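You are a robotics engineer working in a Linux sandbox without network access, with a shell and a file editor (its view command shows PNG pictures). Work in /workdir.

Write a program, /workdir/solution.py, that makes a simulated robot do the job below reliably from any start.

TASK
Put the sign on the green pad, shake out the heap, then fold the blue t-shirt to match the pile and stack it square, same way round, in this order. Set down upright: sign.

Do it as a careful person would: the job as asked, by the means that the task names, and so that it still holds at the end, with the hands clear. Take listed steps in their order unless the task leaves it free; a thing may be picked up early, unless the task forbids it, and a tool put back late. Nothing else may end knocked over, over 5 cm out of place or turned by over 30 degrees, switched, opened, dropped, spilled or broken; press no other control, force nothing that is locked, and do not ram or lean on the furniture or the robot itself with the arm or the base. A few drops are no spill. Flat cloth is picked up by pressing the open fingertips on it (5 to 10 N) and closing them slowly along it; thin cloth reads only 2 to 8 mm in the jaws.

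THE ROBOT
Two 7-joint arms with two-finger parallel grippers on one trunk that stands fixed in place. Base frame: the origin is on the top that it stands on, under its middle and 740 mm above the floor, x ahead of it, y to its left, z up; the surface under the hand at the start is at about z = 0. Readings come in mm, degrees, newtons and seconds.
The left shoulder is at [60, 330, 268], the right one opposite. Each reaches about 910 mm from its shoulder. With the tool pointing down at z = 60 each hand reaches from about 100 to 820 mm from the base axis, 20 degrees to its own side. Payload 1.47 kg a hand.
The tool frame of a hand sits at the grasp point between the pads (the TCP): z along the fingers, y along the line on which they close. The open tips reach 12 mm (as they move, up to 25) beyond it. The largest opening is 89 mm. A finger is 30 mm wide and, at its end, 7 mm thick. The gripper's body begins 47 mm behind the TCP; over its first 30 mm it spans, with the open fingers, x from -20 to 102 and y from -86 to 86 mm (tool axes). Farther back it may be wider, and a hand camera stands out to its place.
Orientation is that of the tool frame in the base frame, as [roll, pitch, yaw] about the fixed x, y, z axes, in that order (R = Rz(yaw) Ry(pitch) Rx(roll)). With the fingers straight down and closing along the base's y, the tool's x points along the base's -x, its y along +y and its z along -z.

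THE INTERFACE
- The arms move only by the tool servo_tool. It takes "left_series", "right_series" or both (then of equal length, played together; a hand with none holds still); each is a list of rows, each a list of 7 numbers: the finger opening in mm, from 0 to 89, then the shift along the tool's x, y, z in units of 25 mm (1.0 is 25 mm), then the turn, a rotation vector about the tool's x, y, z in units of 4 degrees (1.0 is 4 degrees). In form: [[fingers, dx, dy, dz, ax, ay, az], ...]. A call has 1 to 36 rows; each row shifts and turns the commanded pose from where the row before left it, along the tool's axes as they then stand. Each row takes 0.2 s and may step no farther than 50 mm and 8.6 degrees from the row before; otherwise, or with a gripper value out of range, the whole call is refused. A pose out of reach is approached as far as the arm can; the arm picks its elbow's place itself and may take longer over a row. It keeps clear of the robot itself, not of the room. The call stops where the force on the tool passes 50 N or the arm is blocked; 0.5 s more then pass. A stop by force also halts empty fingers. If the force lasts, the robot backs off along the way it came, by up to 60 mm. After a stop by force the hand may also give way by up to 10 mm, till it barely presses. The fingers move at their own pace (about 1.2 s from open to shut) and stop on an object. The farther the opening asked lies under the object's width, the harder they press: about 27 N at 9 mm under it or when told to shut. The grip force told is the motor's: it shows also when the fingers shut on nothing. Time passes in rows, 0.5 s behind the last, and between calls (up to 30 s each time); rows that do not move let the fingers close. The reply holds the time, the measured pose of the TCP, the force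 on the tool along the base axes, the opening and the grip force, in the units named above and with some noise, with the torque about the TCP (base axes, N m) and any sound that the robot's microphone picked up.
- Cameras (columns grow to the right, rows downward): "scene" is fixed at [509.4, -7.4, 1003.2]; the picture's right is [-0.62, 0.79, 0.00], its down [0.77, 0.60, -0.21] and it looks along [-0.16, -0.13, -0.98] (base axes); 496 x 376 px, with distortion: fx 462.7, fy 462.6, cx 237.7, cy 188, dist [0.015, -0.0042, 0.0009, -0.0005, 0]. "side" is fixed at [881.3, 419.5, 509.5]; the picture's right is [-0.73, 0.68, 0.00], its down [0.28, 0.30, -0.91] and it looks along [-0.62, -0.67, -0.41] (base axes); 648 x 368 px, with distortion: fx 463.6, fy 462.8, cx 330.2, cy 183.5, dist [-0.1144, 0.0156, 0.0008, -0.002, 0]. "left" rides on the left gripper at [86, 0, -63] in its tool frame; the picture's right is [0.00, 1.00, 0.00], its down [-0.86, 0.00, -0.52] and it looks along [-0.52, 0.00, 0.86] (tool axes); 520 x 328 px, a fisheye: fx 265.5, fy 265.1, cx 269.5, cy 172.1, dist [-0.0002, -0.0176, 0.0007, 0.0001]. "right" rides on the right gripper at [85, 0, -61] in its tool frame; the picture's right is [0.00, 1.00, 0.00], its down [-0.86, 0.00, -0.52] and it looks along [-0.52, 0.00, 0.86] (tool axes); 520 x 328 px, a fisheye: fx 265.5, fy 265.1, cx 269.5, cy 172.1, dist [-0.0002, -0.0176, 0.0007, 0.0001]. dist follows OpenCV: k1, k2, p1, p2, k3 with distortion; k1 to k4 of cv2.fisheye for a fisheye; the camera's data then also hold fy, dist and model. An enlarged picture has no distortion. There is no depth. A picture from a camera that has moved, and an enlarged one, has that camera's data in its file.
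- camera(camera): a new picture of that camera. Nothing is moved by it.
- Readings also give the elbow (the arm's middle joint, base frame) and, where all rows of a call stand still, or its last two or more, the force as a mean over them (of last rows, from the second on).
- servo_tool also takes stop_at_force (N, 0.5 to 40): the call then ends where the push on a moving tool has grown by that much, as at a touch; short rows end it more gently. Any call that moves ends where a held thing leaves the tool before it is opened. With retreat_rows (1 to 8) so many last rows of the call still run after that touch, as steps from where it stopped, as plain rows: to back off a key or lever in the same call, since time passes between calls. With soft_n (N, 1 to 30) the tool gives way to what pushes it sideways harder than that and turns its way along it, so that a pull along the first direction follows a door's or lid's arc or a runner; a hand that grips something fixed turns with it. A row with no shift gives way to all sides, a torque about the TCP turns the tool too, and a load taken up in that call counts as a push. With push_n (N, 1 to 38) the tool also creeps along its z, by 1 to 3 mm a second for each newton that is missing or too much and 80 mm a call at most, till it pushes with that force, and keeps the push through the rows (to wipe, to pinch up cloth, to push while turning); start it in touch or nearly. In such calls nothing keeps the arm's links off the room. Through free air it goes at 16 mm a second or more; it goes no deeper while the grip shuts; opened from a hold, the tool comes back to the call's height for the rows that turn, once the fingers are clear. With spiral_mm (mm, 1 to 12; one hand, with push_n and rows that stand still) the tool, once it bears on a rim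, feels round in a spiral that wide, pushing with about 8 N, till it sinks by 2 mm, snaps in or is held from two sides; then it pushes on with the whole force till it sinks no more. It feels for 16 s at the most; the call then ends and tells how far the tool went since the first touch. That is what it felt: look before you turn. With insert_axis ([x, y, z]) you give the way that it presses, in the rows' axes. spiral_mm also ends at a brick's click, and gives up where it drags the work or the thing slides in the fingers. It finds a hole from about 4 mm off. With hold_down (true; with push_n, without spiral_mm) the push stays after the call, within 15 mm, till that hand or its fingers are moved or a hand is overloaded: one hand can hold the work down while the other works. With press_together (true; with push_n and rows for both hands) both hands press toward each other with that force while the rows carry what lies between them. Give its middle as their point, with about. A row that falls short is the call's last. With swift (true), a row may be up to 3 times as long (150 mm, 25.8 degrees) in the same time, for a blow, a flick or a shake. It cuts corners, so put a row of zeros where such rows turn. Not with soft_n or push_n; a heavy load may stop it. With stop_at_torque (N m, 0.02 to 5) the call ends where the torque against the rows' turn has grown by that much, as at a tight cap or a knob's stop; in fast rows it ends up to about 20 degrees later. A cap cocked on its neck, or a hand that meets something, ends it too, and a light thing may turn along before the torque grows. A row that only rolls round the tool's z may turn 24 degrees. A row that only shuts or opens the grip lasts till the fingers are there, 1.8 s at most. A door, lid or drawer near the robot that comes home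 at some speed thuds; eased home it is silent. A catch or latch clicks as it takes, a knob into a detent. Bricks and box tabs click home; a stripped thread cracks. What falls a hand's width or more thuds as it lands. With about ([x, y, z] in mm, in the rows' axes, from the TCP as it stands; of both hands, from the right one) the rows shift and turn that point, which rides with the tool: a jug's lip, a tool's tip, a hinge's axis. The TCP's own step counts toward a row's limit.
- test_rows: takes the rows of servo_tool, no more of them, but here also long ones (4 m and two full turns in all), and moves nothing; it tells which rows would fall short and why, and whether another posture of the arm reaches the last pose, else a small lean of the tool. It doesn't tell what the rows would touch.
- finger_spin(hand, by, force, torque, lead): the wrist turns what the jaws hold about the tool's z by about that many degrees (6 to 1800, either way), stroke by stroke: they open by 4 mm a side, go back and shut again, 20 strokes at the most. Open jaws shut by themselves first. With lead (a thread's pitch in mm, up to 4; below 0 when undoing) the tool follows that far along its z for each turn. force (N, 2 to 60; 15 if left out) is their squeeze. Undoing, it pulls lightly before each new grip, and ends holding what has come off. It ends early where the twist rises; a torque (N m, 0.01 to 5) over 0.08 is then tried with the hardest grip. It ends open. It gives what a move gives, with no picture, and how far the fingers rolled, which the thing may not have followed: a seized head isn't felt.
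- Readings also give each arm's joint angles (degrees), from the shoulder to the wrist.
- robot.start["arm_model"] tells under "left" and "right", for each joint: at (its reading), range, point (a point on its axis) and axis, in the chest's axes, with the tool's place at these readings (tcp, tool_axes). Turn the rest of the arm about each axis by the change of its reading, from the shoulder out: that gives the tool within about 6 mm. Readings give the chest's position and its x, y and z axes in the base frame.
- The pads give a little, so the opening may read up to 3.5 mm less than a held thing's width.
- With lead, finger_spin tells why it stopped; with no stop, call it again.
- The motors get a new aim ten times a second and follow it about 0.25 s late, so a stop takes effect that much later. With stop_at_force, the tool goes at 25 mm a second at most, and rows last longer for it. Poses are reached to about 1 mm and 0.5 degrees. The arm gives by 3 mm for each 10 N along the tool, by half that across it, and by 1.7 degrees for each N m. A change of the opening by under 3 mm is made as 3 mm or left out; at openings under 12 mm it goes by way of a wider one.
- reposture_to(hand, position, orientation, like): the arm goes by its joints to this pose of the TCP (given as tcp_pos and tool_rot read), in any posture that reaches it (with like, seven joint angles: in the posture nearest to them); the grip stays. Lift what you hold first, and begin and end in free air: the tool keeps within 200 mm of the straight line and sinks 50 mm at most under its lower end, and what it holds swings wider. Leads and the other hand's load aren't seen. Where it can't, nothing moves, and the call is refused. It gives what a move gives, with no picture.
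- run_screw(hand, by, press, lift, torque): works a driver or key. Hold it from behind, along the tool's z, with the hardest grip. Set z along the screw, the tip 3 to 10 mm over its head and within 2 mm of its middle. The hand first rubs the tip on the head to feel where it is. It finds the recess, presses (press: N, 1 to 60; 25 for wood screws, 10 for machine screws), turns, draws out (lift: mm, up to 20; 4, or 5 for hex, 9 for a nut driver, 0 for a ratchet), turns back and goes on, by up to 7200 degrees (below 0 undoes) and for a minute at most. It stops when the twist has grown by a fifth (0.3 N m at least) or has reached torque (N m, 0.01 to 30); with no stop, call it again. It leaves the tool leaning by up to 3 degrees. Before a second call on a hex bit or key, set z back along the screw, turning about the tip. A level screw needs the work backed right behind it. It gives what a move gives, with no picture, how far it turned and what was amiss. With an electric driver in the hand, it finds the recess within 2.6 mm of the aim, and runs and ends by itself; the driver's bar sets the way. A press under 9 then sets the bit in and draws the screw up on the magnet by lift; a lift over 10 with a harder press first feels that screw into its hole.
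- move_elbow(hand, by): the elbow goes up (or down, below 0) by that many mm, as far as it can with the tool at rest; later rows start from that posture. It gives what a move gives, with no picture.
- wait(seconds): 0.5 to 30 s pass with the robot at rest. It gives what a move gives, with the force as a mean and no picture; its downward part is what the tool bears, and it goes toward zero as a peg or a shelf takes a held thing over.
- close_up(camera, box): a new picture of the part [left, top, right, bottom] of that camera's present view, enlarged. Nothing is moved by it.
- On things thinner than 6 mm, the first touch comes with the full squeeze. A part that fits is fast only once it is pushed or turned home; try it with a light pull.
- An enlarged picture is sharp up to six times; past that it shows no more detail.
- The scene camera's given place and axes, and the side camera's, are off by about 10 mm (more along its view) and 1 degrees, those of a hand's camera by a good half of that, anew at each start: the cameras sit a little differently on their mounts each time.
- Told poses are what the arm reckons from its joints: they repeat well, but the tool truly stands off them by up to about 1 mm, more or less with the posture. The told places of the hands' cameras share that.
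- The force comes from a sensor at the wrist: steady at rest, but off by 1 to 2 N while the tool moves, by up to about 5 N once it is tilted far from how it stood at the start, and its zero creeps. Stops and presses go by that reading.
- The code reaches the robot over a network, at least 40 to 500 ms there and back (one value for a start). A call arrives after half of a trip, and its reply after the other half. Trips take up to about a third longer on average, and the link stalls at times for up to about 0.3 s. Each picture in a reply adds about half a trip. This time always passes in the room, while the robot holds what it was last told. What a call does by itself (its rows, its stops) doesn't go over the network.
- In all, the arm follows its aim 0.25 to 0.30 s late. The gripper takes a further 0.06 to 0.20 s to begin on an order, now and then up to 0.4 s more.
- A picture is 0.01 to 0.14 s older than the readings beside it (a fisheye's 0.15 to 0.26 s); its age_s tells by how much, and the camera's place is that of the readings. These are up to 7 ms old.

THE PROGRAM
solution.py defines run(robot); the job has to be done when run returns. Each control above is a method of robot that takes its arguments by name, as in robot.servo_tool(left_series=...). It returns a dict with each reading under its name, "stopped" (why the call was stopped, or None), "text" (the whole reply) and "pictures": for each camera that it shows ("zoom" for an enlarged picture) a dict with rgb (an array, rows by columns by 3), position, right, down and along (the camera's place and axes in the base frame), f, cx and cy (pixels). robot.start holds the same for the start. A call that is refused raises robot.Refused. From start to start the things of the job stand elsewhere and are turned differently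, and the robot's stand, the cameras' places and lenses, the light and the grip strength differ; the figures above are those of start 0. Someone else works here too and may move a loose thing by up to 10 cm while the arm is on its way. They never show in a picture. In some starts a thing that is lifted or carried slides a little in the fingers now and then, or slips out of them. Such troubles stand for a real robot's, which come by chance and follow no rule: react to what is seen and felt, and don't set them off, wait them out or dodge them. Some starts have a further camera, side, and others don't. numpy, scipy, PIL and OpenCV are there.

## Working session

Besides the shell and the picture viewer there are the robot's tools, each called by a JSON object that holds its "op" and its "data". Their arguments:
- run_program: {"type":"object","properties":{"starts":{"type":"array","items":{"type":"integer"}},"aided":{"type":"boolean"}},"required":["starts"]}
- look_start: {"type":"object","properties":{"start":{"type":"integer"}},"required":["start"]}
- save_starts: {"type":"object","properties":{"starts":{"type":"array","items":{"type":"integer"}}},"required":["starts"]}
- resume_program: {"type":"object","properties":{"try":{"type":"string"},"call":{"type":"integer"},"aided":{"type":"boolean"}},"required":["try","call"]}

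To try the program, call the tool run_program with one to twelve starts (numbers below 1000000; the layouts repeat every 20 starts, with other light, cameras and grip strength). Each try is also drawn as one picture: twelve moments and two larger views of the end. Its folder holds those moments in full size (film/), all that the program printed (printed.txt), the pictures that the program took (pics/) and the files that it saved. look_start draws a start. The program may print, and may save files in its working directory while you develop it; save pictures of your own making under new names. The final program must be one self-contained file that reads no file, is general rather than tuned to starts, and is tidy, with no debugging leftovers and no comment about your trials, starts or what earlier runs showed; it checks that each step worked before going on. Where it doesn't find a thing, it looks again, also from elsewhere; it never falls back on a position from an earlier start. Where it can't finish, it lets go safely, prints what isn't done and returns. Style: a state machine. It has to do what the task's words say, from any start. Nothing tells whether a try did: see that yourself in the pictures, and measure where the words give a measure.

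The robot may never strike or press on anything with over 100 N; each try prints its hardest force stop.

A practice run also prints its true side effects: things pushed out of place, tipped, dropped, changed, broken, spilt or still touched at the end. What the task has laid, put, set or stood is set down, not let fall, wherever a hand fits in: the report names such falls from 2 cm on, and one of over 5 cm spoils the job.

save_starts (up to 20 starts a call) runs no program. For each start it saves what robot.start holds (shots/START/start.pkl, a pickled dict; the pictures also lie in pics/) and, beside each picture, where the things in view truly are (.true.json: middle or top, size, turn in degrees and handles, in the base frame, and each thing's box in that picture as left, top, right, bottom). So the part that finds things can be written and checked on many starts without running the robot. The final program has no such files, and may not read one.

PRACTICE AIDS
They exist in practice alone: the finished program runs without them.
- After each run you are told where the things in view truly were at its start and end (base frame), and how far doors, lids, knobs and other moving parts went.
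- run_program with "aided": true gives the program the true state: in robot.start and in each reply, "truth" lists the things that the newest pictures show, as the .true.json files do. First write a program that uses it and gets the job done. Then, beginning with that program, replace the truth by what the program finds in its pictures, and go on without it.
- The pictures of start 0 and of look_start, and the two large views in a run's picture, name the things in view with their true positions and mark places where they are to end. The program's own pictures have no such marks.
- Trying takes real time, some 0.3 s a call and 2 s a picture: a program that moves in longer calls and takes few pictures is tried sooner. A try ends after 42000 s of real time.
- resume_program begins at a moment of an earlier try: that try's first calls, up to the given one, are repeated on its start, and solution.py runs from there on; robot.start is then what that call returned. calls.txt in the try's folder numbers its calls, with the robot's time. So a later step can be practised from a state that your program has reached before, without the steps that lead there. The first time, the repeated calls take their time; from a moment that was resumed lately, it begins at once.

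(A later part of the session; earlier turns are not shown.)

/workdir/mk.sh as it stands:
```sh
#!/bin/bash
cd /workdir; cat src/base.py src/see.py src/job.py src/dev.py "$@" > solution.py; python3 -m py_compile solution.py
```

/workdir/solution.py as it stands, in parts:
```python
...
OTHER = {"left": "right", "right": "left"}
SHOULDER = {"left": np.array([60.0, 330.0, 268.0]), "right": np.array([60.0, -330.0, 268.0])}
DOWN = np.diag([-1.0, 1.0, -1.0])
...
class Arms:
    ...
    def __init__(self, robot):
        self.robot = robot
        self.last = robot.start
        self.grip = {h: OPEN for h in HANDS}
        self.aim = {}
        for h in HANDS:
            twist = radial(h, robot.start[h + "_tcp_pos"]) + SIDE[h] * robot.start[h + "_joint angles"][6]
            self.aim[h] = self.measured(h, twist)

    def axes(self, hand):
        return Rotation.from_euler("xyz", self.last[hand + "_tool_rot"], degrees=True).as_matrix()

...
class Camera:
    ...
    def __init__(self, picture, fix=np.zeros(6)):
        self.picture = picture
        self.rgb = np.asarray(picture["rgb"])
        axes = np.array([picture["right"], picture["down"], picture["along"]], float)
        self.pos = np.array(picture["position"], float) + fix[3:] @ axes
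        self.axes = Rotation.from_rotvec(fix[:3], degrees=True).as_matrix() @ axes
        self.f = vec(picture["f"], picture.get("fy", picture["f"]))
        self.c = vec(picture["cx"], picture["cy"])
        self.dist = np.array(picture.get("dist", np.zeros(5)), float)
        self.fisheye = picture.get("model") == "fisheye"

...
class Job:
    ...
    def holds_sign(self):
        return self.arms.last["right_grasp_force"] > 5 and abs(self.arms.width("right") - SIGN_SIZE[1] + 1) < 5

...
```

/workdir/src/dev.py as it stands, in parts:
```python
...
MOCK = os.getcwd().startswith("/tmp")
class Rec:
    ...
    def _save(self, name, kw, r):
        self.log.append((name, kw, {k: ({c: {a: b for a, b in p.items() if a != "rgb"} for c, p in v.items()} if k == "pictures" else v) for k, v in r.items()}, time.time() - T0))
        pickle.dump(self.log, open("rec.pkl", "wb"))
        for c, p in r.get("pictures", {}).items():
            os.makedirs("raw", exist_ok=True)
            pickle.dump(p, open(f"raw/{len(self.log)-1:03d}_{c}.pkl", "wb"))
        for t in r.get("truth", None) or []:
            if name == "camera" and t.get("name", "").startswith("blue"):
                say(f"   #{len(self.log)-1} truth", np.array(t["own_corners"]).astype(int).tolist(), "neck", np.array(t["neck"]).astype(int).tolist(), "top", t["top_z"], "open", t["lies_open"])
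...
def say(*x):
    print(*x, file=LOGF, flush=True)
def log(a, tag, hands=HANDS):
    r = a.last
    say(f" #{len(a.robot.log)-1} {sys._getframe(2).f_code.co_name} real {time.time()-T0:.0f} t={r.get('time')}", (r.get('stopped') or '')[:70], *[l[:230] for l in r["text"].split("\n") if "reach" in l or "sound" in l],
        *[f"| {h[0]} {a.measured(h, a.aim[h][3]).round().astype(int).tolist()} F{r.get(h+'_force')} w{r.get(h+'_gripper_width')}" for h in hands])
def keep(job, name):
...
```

{"op": "run_program", "data": {"starts": [0,1,2,3,10,17], "aided": true}}

```text
start 0: the program crashed; ended at 0 s after 0 calls; force stops 0; side effects: none; picture: runs/007_start0/film.png
truly, at the start (base frame, mm): sign middle [574.0, -145.0, 20.0], turned 106.0 degrees; green pad top [589.0, -345.0, 6.0], turned 88.0 degrees; blue tour t-shirt middle [386.0, 15.0, 41.0], its own corners (two of the hem, then the upper outer ends) [[481.0, 28.0, 9.0], [378.0, -7.0, 1.0], [472.0, 122.0, 8.0], [461.0, -49.0, 1.0]], the middle of its top edge [280.0, 50.0, 4.0], 12% lying open; folded tour t-shirt middle [376.0, -416.0, 35.0], turned 89.0 degrees; folded tour t-shirt middle [371.0, -406.0, 15.0], turned 87.0 degrees; shirt board middle [411.0, -411.0, 3.0], turned 88.0 degrees
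truly, at the end (base frame, mm): sign middle [574.0, -145.0, 20.0], turned 106.0 degrees; green pad top [589.0, -345.0, 6.0], turned 88.0 degrees; blue tour t-shirt middle [386.0, 15.0, 41.0], its own corners (two of the hem, then the upper outer ends) [[481.0, 28.0, 9.0], [378.0, -7.0, 1.0], [472.0, 122.0, 8.0], [461.0, -49.0, 1.0]], the middle of its top edge [280.0, 50.0, 4.0], 12% lying open; folded tour t-shirt middle [376.0, -416.0, 35.0], turned 89.0 degrees; folded tour t-shirt middle [371.0, -406.0, 15.0], turned 87.0 degrees; shirt board middle [411.0, -411.0, 3.0], turned 88.0 degrees
Traceback (most recent call last):
  File "solution.py", line 674, in run
    drive(job, job.survey, ("study",))
    ~~~~~^^^^^^^^^^^^^^^^^^^^^^^^^^^^^
  File "solution.py", line 666, in drive
    say("==", name, job.visits[name]); keep(job, name)
                                       ~~~~^^^^^^^^^^^
  File "solution.py", line 653, in keep
    pickle.dump(dict(job={k: plain(v) for k, v in d.items() if not isinstance(v, (Lie, Cloth))}, aim=job.arms.aim, grip=job.arms.grip, fix=job.eyes.fix, table=job.eyes.table, mount=job.eyes.mount),
    ~~~~~~~~~~~^^^^^^^^^^^^^^^^^^^^^^^^^^^^^^^^^^^^^^^^^^^^^^^^^^^^^^^^^^^^^^^^^^^^^^^^^^^^^^^^^^^^^^^^^^^^^^^^^^^^^^^^^^^^^^^^^^^^^^^^^^^^^^^^^^^^^^^^^^^^^^^^^^^^^^^^^^^^^^^^^^^^^^^^^^^^^^^^^^^^^^
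AttributeError: Can't get local object 'run.<locals>.study'

start 1: the program crashed; ended at 0 s after 0 calls; force stops 0; side effects: none; picture: runs/007_start1/film.png
truly, at the start (base frame, mm): sign middle [573.0, -158.0, 20.0], turned 68.0 degrees; green pad top [585.0, -348.0, 6.0], turned 90.0 degrees; blue tour t-shirt middle [386.0, 15.0, 41.0], its own corners (two of the hem, then the upper outer ends) [[481.0, 28.0, 9.0], [378.0, -7.0, 1.0], [472.0, 122.0, 8.0], [461.0, -49.0, 1.0]], the middle of its top edge [280.0, 50.0, 4.0], 12% lying open; folded tour t-shirt middle [375.0, -426.0, 35.0], turned 91.0 degrees; folded tour t-shirt middle [369.0, -418.0, 15.0], turned 89.0 degrees; shirt board middle [410.0, -420.0, 3.0], turned 90.0 degrees
truly, at the end (base frame, mm): sign middle [573.0, -158.0, 20.0], turned 68.0 degrees; green pad top [585.0, -348.0, 6.0], turned 90.0 degrees; blue tour t-shirt middle [386.0, 15.0, 41.0], its own corners (two of the hem, then the upper outer ends) [[481.0, 28.0, 9.0], [378.0, -7.0, 1.0], [472.0, 122.0, 8.0], [461.0, -49.0, 1.0]], the middle of its top edge [280.0, 50.0, 4.0], 12% lying open; folded tour t-shirt middle [375.0, -426.0, 35.0], turned 91.0 degrees; folded tour t-shirt middle [369.0, -418.0, 15.0], turned 89.0 degrees; shirt board middle [410.0, -420.0, 3.0], turned 90.0 degrees
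Traceback (most recent call last):
  File "solution.py", line 674, in run
    drive(job, job.survey, ("study",))
    ~~~~~^^^^^^^^^^^^^^^^^^^^^^^^^^^^^
  File "solution.py", line 666, in drive
    say("==", name, job.visits[name]); keep(job, name)
                                       ~~~~^^^^^^^^^^^
  File "solution.py", line 653, in keep
    pickle.dump(dict(job={k: plain(v) for k, v in d.items() if not isinstance(v, (Lie, Cloth))}, aim=job.arms.aim, grip=job.arms.grip, fix=job.eyes.fix, table=job.eyes.table, mount=job.eyes.mount),
    ~~~~~~~~~~~^^^^^^^^^^^^^^^^^^^^^^^^^^^^^^^^^^^^^^^^^^^^^^^^^^^^^^^^^^^^^^^^^^^^^^^^^^^^^^^^^^^^^^^^^^^^^^^^^^^^^^^^^^^^^^^^^^^^^^^^^^^^^^^^^^^^^^^^^^^^^^^^^^^^^^^^^^^^^^^^^^^^^^^^^^^^^^^^^^^^^^
AttributeError: Can't get local object 'run.<locals>.study'

start 2: the program crashed; ended at 0 s after 0 calls; force stops 0; side effects: none; picture: runs/007_start2/film.png
truly, at the start (base frame, mm): sign middle [587.0, -161.0, 20.0], turned 78.0 degrees; green pad top [585.0, -348.0, 6.0], turned 90.0 degrees; blue tour t-shirt middle [374.0, 45.0, 41.0], its own corners (two of the hem, then the upper outer ends) [[279.0, 32.0, 9.0], [382.0, 67.0, 1.0], [288.0, -62.0, 8.0], [299.0, 109.0, 1.0]], the middle of its top edge [480.0, 11.0, 4.0], 12% lying open; folded tour t-shirt middle [375.0, -426.0, 35.0], turned 91.0 degrees; folded tour t-shirt middle [369.0, -418.0, 15.0], turned 89.0 degrees; shirt board middle [410.0, -420.0, 3.0], turned 90.0 degrees
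truly, at the end (base frame, mm): sign middle [587.0, -161.0, 20.0], turned 78.0 degrees; green pad top [585.0, -348.0, 6.0], turned 90.0 degrees; blue tour t-shirt middle [374.0, 45.0, 41.0], its own corners (two of the hem, then the upper outer ends) [[279.0, 32.0, 9.0], [382.0, 67.0, 1.0], [288.0, -62.0, 8.0], [299.0, 109.0, 1.0]], the middle of its top edge [480.0, 11.0, 4.0], 12% lying open; folded tour t-shirt middle [375.0, -426.0, 35.0], turned 91.0 degrees; folded tour t-shirt middle [369.0, -418.0, 15.0], turned 89.0 degrees; shirt board middle [410.0, -420.0, 3.0], turned 90.0 degrees
Traceback (most recent call last):
  File "solution.py", line 674, in run
    drive(job, job.survey, ("study",))
    ~~~~~^^^^^^^^^^^^^^^^^^^^^^^^^^^^^
  File "solution.py", line 666, in drive
    say("==", name, job.visits[name]); keep(job, name)
                                       ~~~~^^^^^^^^^^^
  File "solution.py", line 653, in keep
    pickle.dump(dict(job={k: plain(v) for k, v in d.items() if not isinstance(v, (Lie, Cloth))}, aim=job.arms.aim, grip=job.arms.grip, fix=job.eyes.fix, table=job.eyes.table, mount=job.eyes.mount),
    ~~~~~~~~~~~^^^^^^^^^^^^^^^^^^^^^^^^^^^^^^^^^^^^^^^^^^^^^^^^^^^^^^^^^^^^^^^^^^^^^^^^^^^^^^^^^^^^^^^^^^^^^^^^^^^^^^^^^^^^^^^^^^^^^^^^^^^^^^^^^^^^^^^^^^^^^^^^^^^^^^^^^^^^^^^^^^^^^^^^^^^^^^^^^^^^^^
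AttributeError: Can't get local object 'run.<locals>.study'

start 3: the program crashed; ended at 0 s after 0 calls; force stops 0; side effects: none; picture: runs/007_start3/film.png
truly, at the start (base frame, mm): sign middle [600.0, -146.0, 20.0], turned 58.0 degrees; green pad top [585.0, -348.0, 6.0], turned 90.0 degrees; blue tour t-shirt middle [374.0, 45.0, 41.0], its own corners (two of the hem, then the upper outer ends) [[279.0, 32.0, 9.0], [382.0, 67.0, 1.0], [288.0, -62.0, 8.0], [299.0, 109.0, 1.0]], the middle of its top edge [480.0, 11.0, 4.0], 12% lying open; folded tour t-shirt middle [375.0, -426.0, 35.0], turned 91.0 degrees; folded tour t-shirt middle [369.0, -418.0, 15.0], turned 89.0 degrees; shirt board middle [410.0, -420.0, 3.0], turned 90.0 degrees
truly, at the end (base frame, mm): sign middle [600.0, -146.0, 20.0], turned 58.0 degrees; green pad top [585.0, -348.0, 6.0], turned 90.0 degrees; blue tour t-shirt middle [374.0, 45.0, 41.0], its own corners (two of the hem, then the upper outer ends) [[279.0, 32.0, 9.0], [382.0, 67.0, 1.0], [288.0, -62.0, 8.0], [299.0, 109.0, 1.0]], the middle of its top edge [480.0, 11.0, 4.0], 12% lying open; folded tour t-shirt middle [375.0, -426.0, 35.0], turned 91.0 degrees; folded tour t-shirt middle [369.0, -418.0, 15.0], turned 89.0 degrees; shirt board middle [410.0, -420.0, 3.0], turned 90.0 degrees
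Traceback (most recent call last):
  File "solution.py", line 674, in run
    drive(job, job.survey, ("study",))
    ~~~~~^^^^^^^^^^^^^^^^^^^^^^^^^^^^^
  File "solution.py", line 666, in drive
    say("==", name, job.visits[name]); keep(job, name)
                                       ~~~~^^^^^^^^^^^
  File "solution.py", line 653, in keep
    pickle.dump(dict(job={k: plain(v) for k, v in d.items() if not isinstance(v, (Lie, Cloth))}, aim=job.arms.aim, grip=job.arms.grip, fix=job.eyes.fix, table=job.eyes.table, mount=job.eyes.mount),
    ~~~~~~~~~~~^^^^^^^^^^^^^^^^^^^^^^^^^^^^^^^^^^^^^^^^^^^^^^^^^^^^^^^^^^^^^^^^^^^^^^^^^^^^^^^^^^^^^^^^^^^^^^^^^^^^^^^^^^^^^^^^^^^^^^^^^^^^^^^^^^^^^^^^^^^^^^^^^^^^^^^^^^^^^^^^^^^^^^^^^^^^^^^^^^^^^^
AttributeError: Can't get local object 'run.<locals>.study'

start 10: the program crashed; ended at 0 s after 0 calls; force stops 0; side effects: none; picture: runs/007_start10/film.png
truly, at the start (base frame, mm): sign middle [564.0, -148.0, 20.0], turned 108.0 degrees; green pad top [598.0, -341.0, 6.0], turned 89.0 degrees; blue tour t-shirt middle [374.0, 45.0, 41.0], its own corners (two of the hem, then the upper outer ends) [[279.0, 32.0, 9.0], [382.0, 67.0, 1.0], [288.0, -62.0, 8.0], [299.0, 109.0, 1.0]], the middle of its top edge [480.0, 11.0, 4.0], 12% lying open; folded tour t-shirt middle [387.0, -417.0, 35.0], turned 91.0 degrees; folded tour t-shirt middle [381.0, -409.0, 15.0], turned 88.0 degrees; shirt board middle [422.0, -411.0, 3.0], turned 89.0 degrees
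truly, at the end (base frame, mm): sign middle [564.0, -148.0, 20.0], turned 108.0 degrees; green pad top [598.0, -341.0, 6.0], turned 89.0 degrees; blue tour t-shirt middle [374.0, 45.0, 41.0], its own corners (two of the hem, then the upper outer ends) [[279.0, 32.0, 9.0], [382.0, 67.0, 1.0], [288.0, -62.0, 8.0], [299.0, 109.0, 1.0]], the middle of its top edge [480.0, 11.0, 4.0], 12% lying open; folded tour t-shirt middle [387.0, -417.0, 35.0], turned 91.0 degrees; folded tour t-shirt middle [381.0, -409.0, 15.0], turned 88.0 degrees; shirt board middle [422.0, -411.0, 3.0], turned 89.0 degrees
Traceback (most recent call last):
  File "solution.py", line 674, in run
    drive(job, job.survey, ("study",))
    ~~~~~^^^^^^^^^^^^^^^^^^^^^^^^^^^^^
  File "solution.py", line 666, in drive
    say("==", name, job.visits[name]); keep(job, name)
                                       ~~~~^^^^^^^^^^^
  File "solution.py", line 653, in keep
    pickle.dump(dict(job={k: plain(v) for k, v in d.items() if not isinstance(v, (Lie, Cloth))}, aim=job.arms.aim, grip=job.arms.grip, fix=job.eyes.fix, table=job.eyes.table, mount=job.eyes.mount),
    ~~~~~~~~~~~^^^^^^^^^^^^^^^^^^^^^^^^^^^^^^^^^^^^^^^^^^^^^^^^^^^^^^^^^^^^^^^^^^^^^^^^^^^^^^^^^^^^^^^^^^^^^^^^^^^^^^^^^^^^^^^^^^^^^^^^^^^^^^^^^^^^^^^^^^^^^^^^^^^^^^^^^^^^^^^^^^^^^^^^^^^^^^^^^^^^^^
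AttributeError: Can't get local object 'run.<locals>.study'

start 17: the program crashed; ended at 0 s after 0 calls; force stops 0; side effects: none; picture: runs/007_start17/film.png
truly, at the start (base frame, mm): sign middle [570.0, -132.0, 20.0], turned 93.0 degrees; green pad top [592.0, -330.0, 6.0], turned 93.0 degrees; blue tour t-shirt middle [386.0, 15.0, 41.0], its own corners (two of the hem, then the upper outer ends) [[481.0, 28.0, 9.0], [378.0, -7.0, 1.0], [472.0, 122.0, 8.0], [461.0, -49.0, 1.0]], the middle of its top edge [280.0, 50.0, 4.0], 12% lying open; folded tour t-shirt middle [386.0, -418.0, 35.0], turned 94.0 degrees; folded tour t-shirt middle [381.0, -415.0, 15.0], turned 92.0 degrees; shirt board middle [421.0, -411.0, 3.0], turned 93.0 degrees
truly, at the end (base frame, mm): sign middle [570.0, -132.0, 20.0], turned 93.0 degrees; green pad top [592.0, -330.0, 6.0], turned 93.0 degrees; blue tour t-shirt middle [386.0, 15.0, 41.0], its own corners (two of the hem, then the upper outer ends) [[481.0, 28.0, 9.0], [378.0, -7.0, 1.0], [472.0, 122.0, 8.0], [461.0, -49.0, 1.0]], the middle of its top edge [280.0, 50.0, 4.0], 12% lying open; folded tour t-shirt middle [386.0, -418.0, 35.0], turned 94.0 degrees; folded tour t-shirt middle [381.0, -415.0, 15.0], turned 92.0 degrees; shirt board middle [421.0, -411.0, 3.0], turned 93.0 degrees
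Traceback (most recent call last):
  File "solution.py", line 674, in run
    drive(job, job.survey, ("study",))
    ~~~~~^^^^^^^^^^^^^^^^^^^^^^^^^^^^^
  File "solution.py", line 666, in drive
    say("==", name, job.visits[name]); keep(job, name)
                                       ~~~~^^^^^^^^^^^
  File "solution.py", line 653, in keep
    pickle.dump(dict(job={k: plain(v) for k, v in d.items() if not isinstance(v, (Lie, Cloth))}, aim=job.arms.aim, grip=job.arms.grip, fix=job.eyes.fix, table=job.eyes.table, mount=job.eyes.mount),
    ~~~~~~~~~~~^^^^^^^^^^^^^^^^^^^^^^^^^^^^^^^^^^^^^^^^^^^^^^^^^^^^^^^^^^^^^^^^^^^^^^^^^^^^^^^^^^^^^^^^^^^^^^^^^^^^^^^^^^^^^^^^^^^^^^^^^^^^^^^^^^^^^^^^^^^^^^^^^^^^^^^^^^^^^^^^^^^^^^^^^^^^^^^^^^^^^^
AttributeError: Can't get local object 'run.<locals>.study'
```

```bash
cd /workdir
python3 - <<'E'
s=open('/workdir/src/dev.py').read()
s=s.replace('if not isinstance(v, (Lie, Cloth))}','if not isinstance(v, (Lie, Cloth)) and not callable(v)}')
s+='''def guarded(f):
    def run(robot):
        try: f(robot)
        except TimeoutError: say("TIMEOUT"); print("timeout")
        except Exception as e:
            import traceback; say(traceback.format_exc()); print("EXC", repr(e)[:100])
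            if MOCK: raise
    return run
'''
open('/workdir/src/dev.py','w').write(s)
s=open('/workdir/e5.py').read()
open('/workdir/e5.py','w').write('@guarded\n'+s)
E
cat > mock.py <<'E'
"""kinematic mock with a crude renderer and a scripted cloth"""
import sys,os,pickle,json,shutil,numpy as np,cv2
from scipy.spatial.transform import Rotation as Ro
st=int(sys.argv[1]); shutil.rmtree(f'/tmp/m/start{st}',ignore_errors=True); os.makedirs(f'/tmp/m/start{st}'); os.chdir(f'/tmp/m/start{st}')
G={}; exec(open(sys.argv[2] if len(sys.argv)>2 else '/workdir/solution.py').read(),G)
S=pickle.load(open(f'/workdir/shots/{st%20}/start.pkl','rb'))
tr={}
for f in ('scene','side','right'):
    for t in json.load(open(f'/workdir/shots/{st%20}/pics/000_{f}.true.json'))['things']: tr.setdefault(t['name'],t)
turned,vec,OUT=G['turned'],G['vec'],G['OUTLINE']; L=G['LENGTH']
rng=np.random.default_rng(st)
def rect(c,s,yaw): return np.array(c[:2])+turned(vec([1,1],[-1,1],[-1,-1],[1,-1])*s[:2]/2,yaw)
def layer(items):
    im=np.zeros((2000,1400,4),np.uint8)
    for poly,col in items:
        if len(poly)==3 and np.isscalar(poly[0]): cv2.circle(im,(int(poly[0]+300),int(poly[1]+1100)),int(poly[2]),(*col,255),-1)
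        else: cv2.fillPoly(im,[np.rint(np.asarray(poly)+[300,1100]).astype(np.int32)],(*col,255))
    return im
BLUE=(52,78,118)
def clip(poly,n,d):
    out=[]
    for p,q in zip(poly,np.roll(poly,-1,0)):
        a,b=p@n-d,q@n-d
        if a<=0: out.append(p)
        if a*b<0: out.append(p+(q-p)*a/(a-b))
    return np.array(out)
def shirt(poly,o,t):
    P=lambda q:o+turned(q,t); c=P(vec(0,-240))
    return [(P(poly),BLUE),(P(vec([-60,-160],[60,-160],[60,-185],[-60,-185])),(200,200,195)),((*c,46),(200,200,195)),((*c,38),BLUE),((*c,17),(225,130,40))]
class R:
    Refused=ValueError; start=S
    def __init__(s):
        s.p={h:np.array(S[h+'_tcp_pos']) for h in('left','right')}; s.R={h:Ro.from_euler('xyz',S[h+'_tool_rot'],degrees=True).as_matrix() for h in s.p}; s.t=0
        s.w={h:89. for h in s.p}; s.stage=0; s.held=False; s.sign=[np.array(tr['sign']['centre'][:2]),tr['sign']['yaw'],0]; s.mount={}; s.rays={}
        for h in s.p:
            c=G['Camera'](S['pictures'][h]); s.mount[h]=(s.R[h].T@(c.pos-s.p[h]),c.axes@s.R[h],rng.normal(size=6)*[.45,.45,.45,4,4,4])
            v,u=np.indices(c.rgb.shape[:2]); u=(u-c.c[0])/c.f[0]; v=(v-c.c[1])/c.f[1]; r=np.hypot(u,v)+1e-9; t=r.copy(); k=c.dist
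            for _ in range(8): t=r/np.polyval([k[3],k[2],k[1],k[0],1],t*t)
            s.rays[h]=np.stack([u/r*np.sin(t),v/r*np.sin(t),np.cos(t)],-1)
    def tip(s,h): return s.p[h]+25*s.R[h][:,2]
    def rep(s,txt=''):
        r=dict(S); r.pop('pictures'); r['text']=txt; r['time']=round(s.t,1); r['stopped']=None
        for h in s.p:
            r[h+'_tcp_pos']=s.p[h].tolist(); r[h+'_tool_rot']=Ro.from_matrix(s.R[h]).as_euler('xyz',degrees=True).tolist()
            r[h+'_gripper_width']=25.5 if s.held and h=='right' else max(s.w[h],4.); r[h+'_grasp_force']=25 if r[h+'_gripper_width']>s.w[h] else 0
        return r
    def servo_tool(s,swift=False,**k):
        txt=''; assert not (swift and 'push_n' in k)
        for h in s.p:
            rows=k.get(h+'_series') or []
            assert len(rows)<=36
            for x in rows:
                m=3 if swift else 1
                assert np.linalg.norm(x[1:4])*25<=50*m and np.linalg.norm(x[4:])*4<=8.6*m and 0<=x[0]<=89,(x,swift)
                s.p[h]=s.p[h]+s.R[h]@np.array(x[1:4])*25; s.R[h]=s.R[h]@Ro.from_rotvec(np.array(x[4:])*4,degrees=True).as_matrix(); s.w[h]=x[0]
                z=s.R[h][:,2]; w=s.p[h]-247*z-G['SHOULDER'][h]; al=w@z; d=np.hypot(al,np.linalg.norm(w-al*z)-76)
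                if d>640: txt+=f'{h} reach {d:.0f} {s.tip(h).round()} '
                if s.tip(h)[2]<-.5: txt+=f'reach BELOW {h} '
                if h=='right':
                    if s.held and x[0]>26: s.held=False; s.sign=[s.tip(h)[:2],G['heading'](s.R[h][:,0]),6]
                    elif x[0]<25 and np.linalg.norm(s.tip(h)-[*s.sign[0],18])<12: s.held=True
            if rows: n=len(rows)
        if 'push_n' in k: s.stage+=1; s.t+=2
        s.t+=n*.2+.9
        return s.rep(txt)
    def scene(s):
        p=tr.get('folded tour t-shirt',dict(centre=[375,-426,35],yaw=91)); pad=tr['green pad']; o=np.array(p['centre'][:2])+turned(vec(0,186),p['yaw'])
        folded=lambda:clip(clip(clip(OUT,vec(1,0),143),vec(-1,0),143),vec(0,-1),372)
        st=s.stage; O=vec(440,395)
        if st==0: cloth=[((386,15,105),BLUE),(rect((450,110),vec(110,70),50),BLUE)]
        elif st==1: cloth=[(vec([380,-60],[410,-60],[470,150],[470,450],[330,450],[330,30],[370,20]),BLUE)]
        elif st==2: cloth=shirt(clip(OUT,G['unit']((390,-516)),G['unit']((390,-516))@vec(300,-240)),vec(275,325),53)
        elif st==3: cloth=shirt(clip(OUT,vec(-1,0),215),O,0)
        elif st==4: cloth=shirt(clip(OUT,vec(-1,0),143),O,0)
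        elif st==5: cloth=shirt(clip(clip(OUT,vec(-1,0),143),vec(1,0),143),O,0)
        else: cloth=[]
        if st in(3,4): cloth[0]=(clip(cloth[0][0],vec(1,0),662),BLUE)
        sg=[] if s.held else [(s.sign[2]+z,layer([(rect(s.sign[0],vec(80,26),s.sign[1]),(190,55,50))])) for z in(0,10,20,30,40)]
        out=[(0,layer([(vec([-140,-900],[655,-900],[655,510],[-140,510]),(200,165,108))])),(3,layer(cloth)),(6,layer([(rect(pad['top'],vec(130,56),pad['yaw']),(85,130,95))])),
             *sg,(20,layer(shirt(folded(),o+[-6,8],p['yaw']-2))),(45,layer(shirt(folded(),o,p['yaw'])))]
        if st>5: out.append((60,layer(shirt(folded(),o+[4,-3],p['yaw']))))
        return sorted(out,key=lambda x:x[0])
    def camera(s,camera):
        s.t+=.2; pic=dict(S['pictures'][camera])
        if camera in s.p:
            o,ax,f=s.mount[camera]; pic['position']=s.p[camera]+s.R[camera]@o; pic['right'],pic['down'],pic['along']=ax@s.R[camera].T
            c=G['Camera'](pic,f); d=s.rays[camera]@c.axes; im=np.full(d.shape,(140,140,135),np.float32)
            for z,lay in s.scene():
                q=c.pos+d*((z-c.pos[2])/np.minimum(d[...,2],-1e-3))[...,None]
                m=cv2.remap(lay,(q[...,0]+300).astype(np.float32),(q[...,1]+1100).astype(np.float32),cv2.INTER_LINEAR).astype(np.float32)
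                im=im*(1-m[...,3:]/255)+m[...,:3]
            pic['rgb']=np.clip(im+rng.normal(size=im.shape)*2,0,255).astype(np.uint8)
        return dict(stopped=None,text='',pictures={camera:pic})
    def wait(s,seconds): s.t+=seconds; return s.rep()
r=R(); G['run'](r); print('mock end t',round(r.t),'true fix',{h:m[2].round(2).tolist() for h,m in r.mount.items()})
E
./mk.sh e5.py; python3 mock.py 0; cut -c1-250 /tmp/m/start0/log.txt
```

```text
mock end t 69 true fix {'left': [0.06, -0.06, 0.29, 0.42, -2.14, 1.45], 'right': [0.59, 0.43, -0.32, -5.06, -2.49, 0.17]}
== survey 1
 #1 look_from real 0 t=2.9  | l [340, 200, 560, 0, 23, -11] F[-0.1, 0.0, 0.0] w89.0 | r [340, -380, 560, 0, 25, -4] F[0.0, 0.0, -0.1] w89.0
pad [ 600. -353.] [131.  46.] 88.8 pile [ 383. -426.] [377. 292.] -1.1
 #4 look_from real 1 t=5.2  | l [333, 4, 375, 20, 23, -15] F[-0.1, 0.0, 0.0] w89.0 | r [413, -426, 485, 50, -7, 31] F[0.0, 0.0, -0.1] w89.0
 #7 look_from real 2 t=7.5  | l [393, 24, 515, -20, 34, -11] F[-0.1, 0.0, 0.0] w89.0 | r [333, -596, 285, 20, 43, 3] F[0.0, 0.0, -0.1] w89.0
 #10 look_from real 2 t=9.8  | l [393, 4, 445, -45, 25, -68] F[-0.1, 0.0, 0.0] w89.0 | r [413, -426, 205, 0, 8, 0] F[0.0, 0.0, -0.1] w89.0
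 #13 look_from real 2 t=12.1  | l [473, -86, 285, -60, 33, -51] F[-0.1, 0.0, 0.0] w89.0 | r [403, -466, 305, -55, -7, -27] F[0.0, 0.0, -0.1] w89.0
 #16 look_from real 2 t=14.4  | l [453, -6, 315, -115, -41, -65] F[-0.1, 0.0, 0.0] w89.0 | r [433, -406, 375, -100, 32, -17] F[0.0, 0.0, -0.1] w89.0
calib 12 [428.93, -416.99, 45.18, -0.0, -0.05, 0.27, 0.52, -1.6, 1.26, 0.5, 0.44, -0.31, -4.95, -1.9, 0.18] 0.15242007530028445 0.06678626553475416
 #19 look_from real 3 t=17.3  | l [378, 215, 520, -20, 23, -8] F[-0.1, 0.0, 0.0] w89.0 | r [380, -415, 430, -15, 23, -6] F[0.0, 0.0, -0.1] w89.0
pad [ 596. -345.] [130.  44.] -90.0 pile [ 380. -416.] [377. 289.] -0.9
far edge 656.0
== fetch_sign 1
 #22 look_from real 3 t=19.6  | r [477, -194, 520, 18, 23, 7] F[0.0, 0.0, -0.1] w89.0
sign [(array([ 574., -145.]), array([80., 28.]), -74.1)]
 #24 hover real 4 t=22.1  | r [574, -145, 160, 106, 0, 0] F[0.0, 0.0, -0.1] w70.0
sign [(array([ 574., -146.]), array([83., 27.]), -73.3)]
 #26 fetch_sign real 4 t=24.0  | r [574, -146, 52, 107, 0, 0] F[0.0, 0.0, -0.1] w70.0
 #27 fetch_sign real 4 t=26.3  | r [574, -146, 15, 107, 0, 0] F[0.0, 0.0, -0.1] w70.0
 #28 fetch_sign real 4 t=27.4  | r [574, -146, 15, 107, 0, 0] F[0.0, 0.0, -0.1] w25.5
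== place_sign 1
 #29 place_sign real 4 t=30.9  | r [602, -345, 30, 90, 0, 0] F[0.0, 0.0, -0.1] w25.5
 #30 place_sign real 4 t=33.4  | r [602, -345, 14, 90, 0, 0] F[0.0, 0.0, -0.1] w25.5
 #31 leave_sign real 4 t=35.7  | r [602, -345, 75, 90, 0, 0] F[0.0, 0.0, -0.1] w35.0
== check_sign 1
 #32 hover real 4 t=37.4  | r [602, -345, 160, 90, 0, 0] F[0.0, 0.0, -0.1] w70.0
sign [(array([ 602., -346.]), array([80., 24.]), -90.0)]
variant 98 (-155, 25) 0 0
 #34 run real 4 t=40.3  | l [626, 30, 400, -155, 14, -7] F[-0.1, 0.0, 0.0] w50.0 | r [226, 30, 400, 25, 0, 0] F[0.0, 0.0, -0.1] w50.0
 #35 run real 4 t=42.0  | l [524, 30, 200, -155, 0, 0] F[-0.1, 0.0, 0.0] w50.0 | r [328, 30, 200, 25, 0, 0] F[0.0, 0.0, -0.1] w50.0
 #37 run real 5 t=43.3  | l [524, 30, 200, -155, 0, 0] F[-0.1, 0.0, 0.0] w4.0 | r [328, 30, 200, 25, 0, 0] F[0.0, 0.0, -0.1] w4.0
 #38 run real 5 t=45.0  | l [524, 160, 330, -155, 0, 0] F[-0.1, 0.0, 0.0] w4.0 | r [328, 160, 330, 25, 0, 0] F[0.0, 0.0, -0.1] w4.0
 #39 run real 5 t=46.5  | l [524, 100, 460, -155, 4, -2] F[-0.1, 0.0, 0.0] w4.0 | r [328, 100, 460, 25, 1, 2] F[0.0, 0.0, -0.1] w4.0
 #40 run real 5 t=49.4  | l [371, -211, 460, -90, 10, -17] F[-0.1, 0.0, 0.0] w4.0 | r [289, -389, 460, 90, 0, 0] F[0.0, 0.0, -0.1] w4.0
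 #41 run real 5 t=50.9  | l [260, -320, 450, -65, 8, -27] F[-0.1, 0.0, 0.0] w4.0 | r [260, -516, 450, 115, 0, 0] F[0.0, 0.0, -0.1] w4.0
 #42 run real 5 t=52.0  | l [220, -320, 450, -65, 6, -25] F[-0.1, 0.0, 0.0] w4.0 | r [220, -516, 450, 115, 0, 0] F[0.0, 0.0, -0.1] w4.0
 #43 run real 5 t=53.1  | l [185, -320, 450, -65, 5, -26] F[-0.1, 0.0, 0.0] w4.0 | r [185, -516, 450, 115, 0, 0] F[0.0, 0.0, -0.1] w4.0
 #45 run real 5 t=55.2  | l [370, -320, 260, -65, 7, -14] F[-0.1, 0.0, 0.0] w4.0 | r [370, -516, 260, 115, 0, 0] F[0.0, 0.0, -0.1] w4.0
 #46 run real 5 t=57.1  | l [555, -320, 85, -65, 17, -22] F[-0.1, 0.0, 0.0] w4.0 | r [555, -516, 85, 115, 0, 0] F[0.0, 0.0, -0.1] w4.0
 #48 run real 5 t=59.0  | l [555, -320, 300, -65, 24, -32] F[-0.1, 0.0, 0.0] w4.0 | r [555, -516, 300, 115, 0, 0] F[0.0, 0.0, -0.1] w4.0
 #49 run real 5 t=61.3  | l [330, 330, 300, -90, 0, 0] F[-0.1, 0.0, 0.0] w4.0 | r [330, -220, 300, 0, 0, 0] F[0.0, 0.0, -0.1] w4.0
 #50 run real 5 t=63.2  | l [235, 335, 30, -90, 0, 0] F[-0.1, 0.0, 0.0] w4.0 | r [205, -215, 30, 0, 0, 0] F[0.0, 0.0, -0.1] w4.0
 #51 run real 5 t=64.5  | l [220, 335, 30, -90, -15, 0] F[-0.1, 0.0, 0.0] w4.0 | r [190, -215, 30, 0, -12, -9] F[0.0, 0.0, -0.1] w4.0
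 #52 run real 5 t=66.8  | l [210, 450, 500, 30, 0, 0] F[-0.1, 0.0, 0.0] w4.0 | r [210, -230, 500, 0, 0, 0] F[0.0, 0.0, -0.1] w4.0
 #53 run real 5 t=67.9  | l [180, 450, 500, 30, 0, 0] F[-0.1, 0.0, 0.0] w4.0 | r [180, -230, 500, 0, 0, 0] F[0.0, 0.0, -0.1] w4.0
 #54 run real 5 t=69.2  | l [140, 450, 500, 30, -30, 0] F[-0.1, 0.0, 0.0] w4.0 | r [140, -230, 500, 0, -30, 0] F[0.0, 0.0, -0.1] w4.0
```

```bash
cd /workdir; ls; cat mk.sh; wc -l src/*.py e5.py
```

```text
__pycache__
e1.py
e2.py
e3.py
e4.py
e5.py
load.txt
mk.sh
mock.py
mont.py
pics
runs
shots
solution.py
src
start0
tools.py
v
wall.txt
#!/bin/bash
cd /workdir; cat src/base.py src/see.py src/job.py src/dev.py "$@" > solution.py; python3 -m py_compile solution.py
  191 src/base.py
   60 src/dev.py
  129 src/job.py
  296 src/see.py
   38 e5.py
  714 total
```

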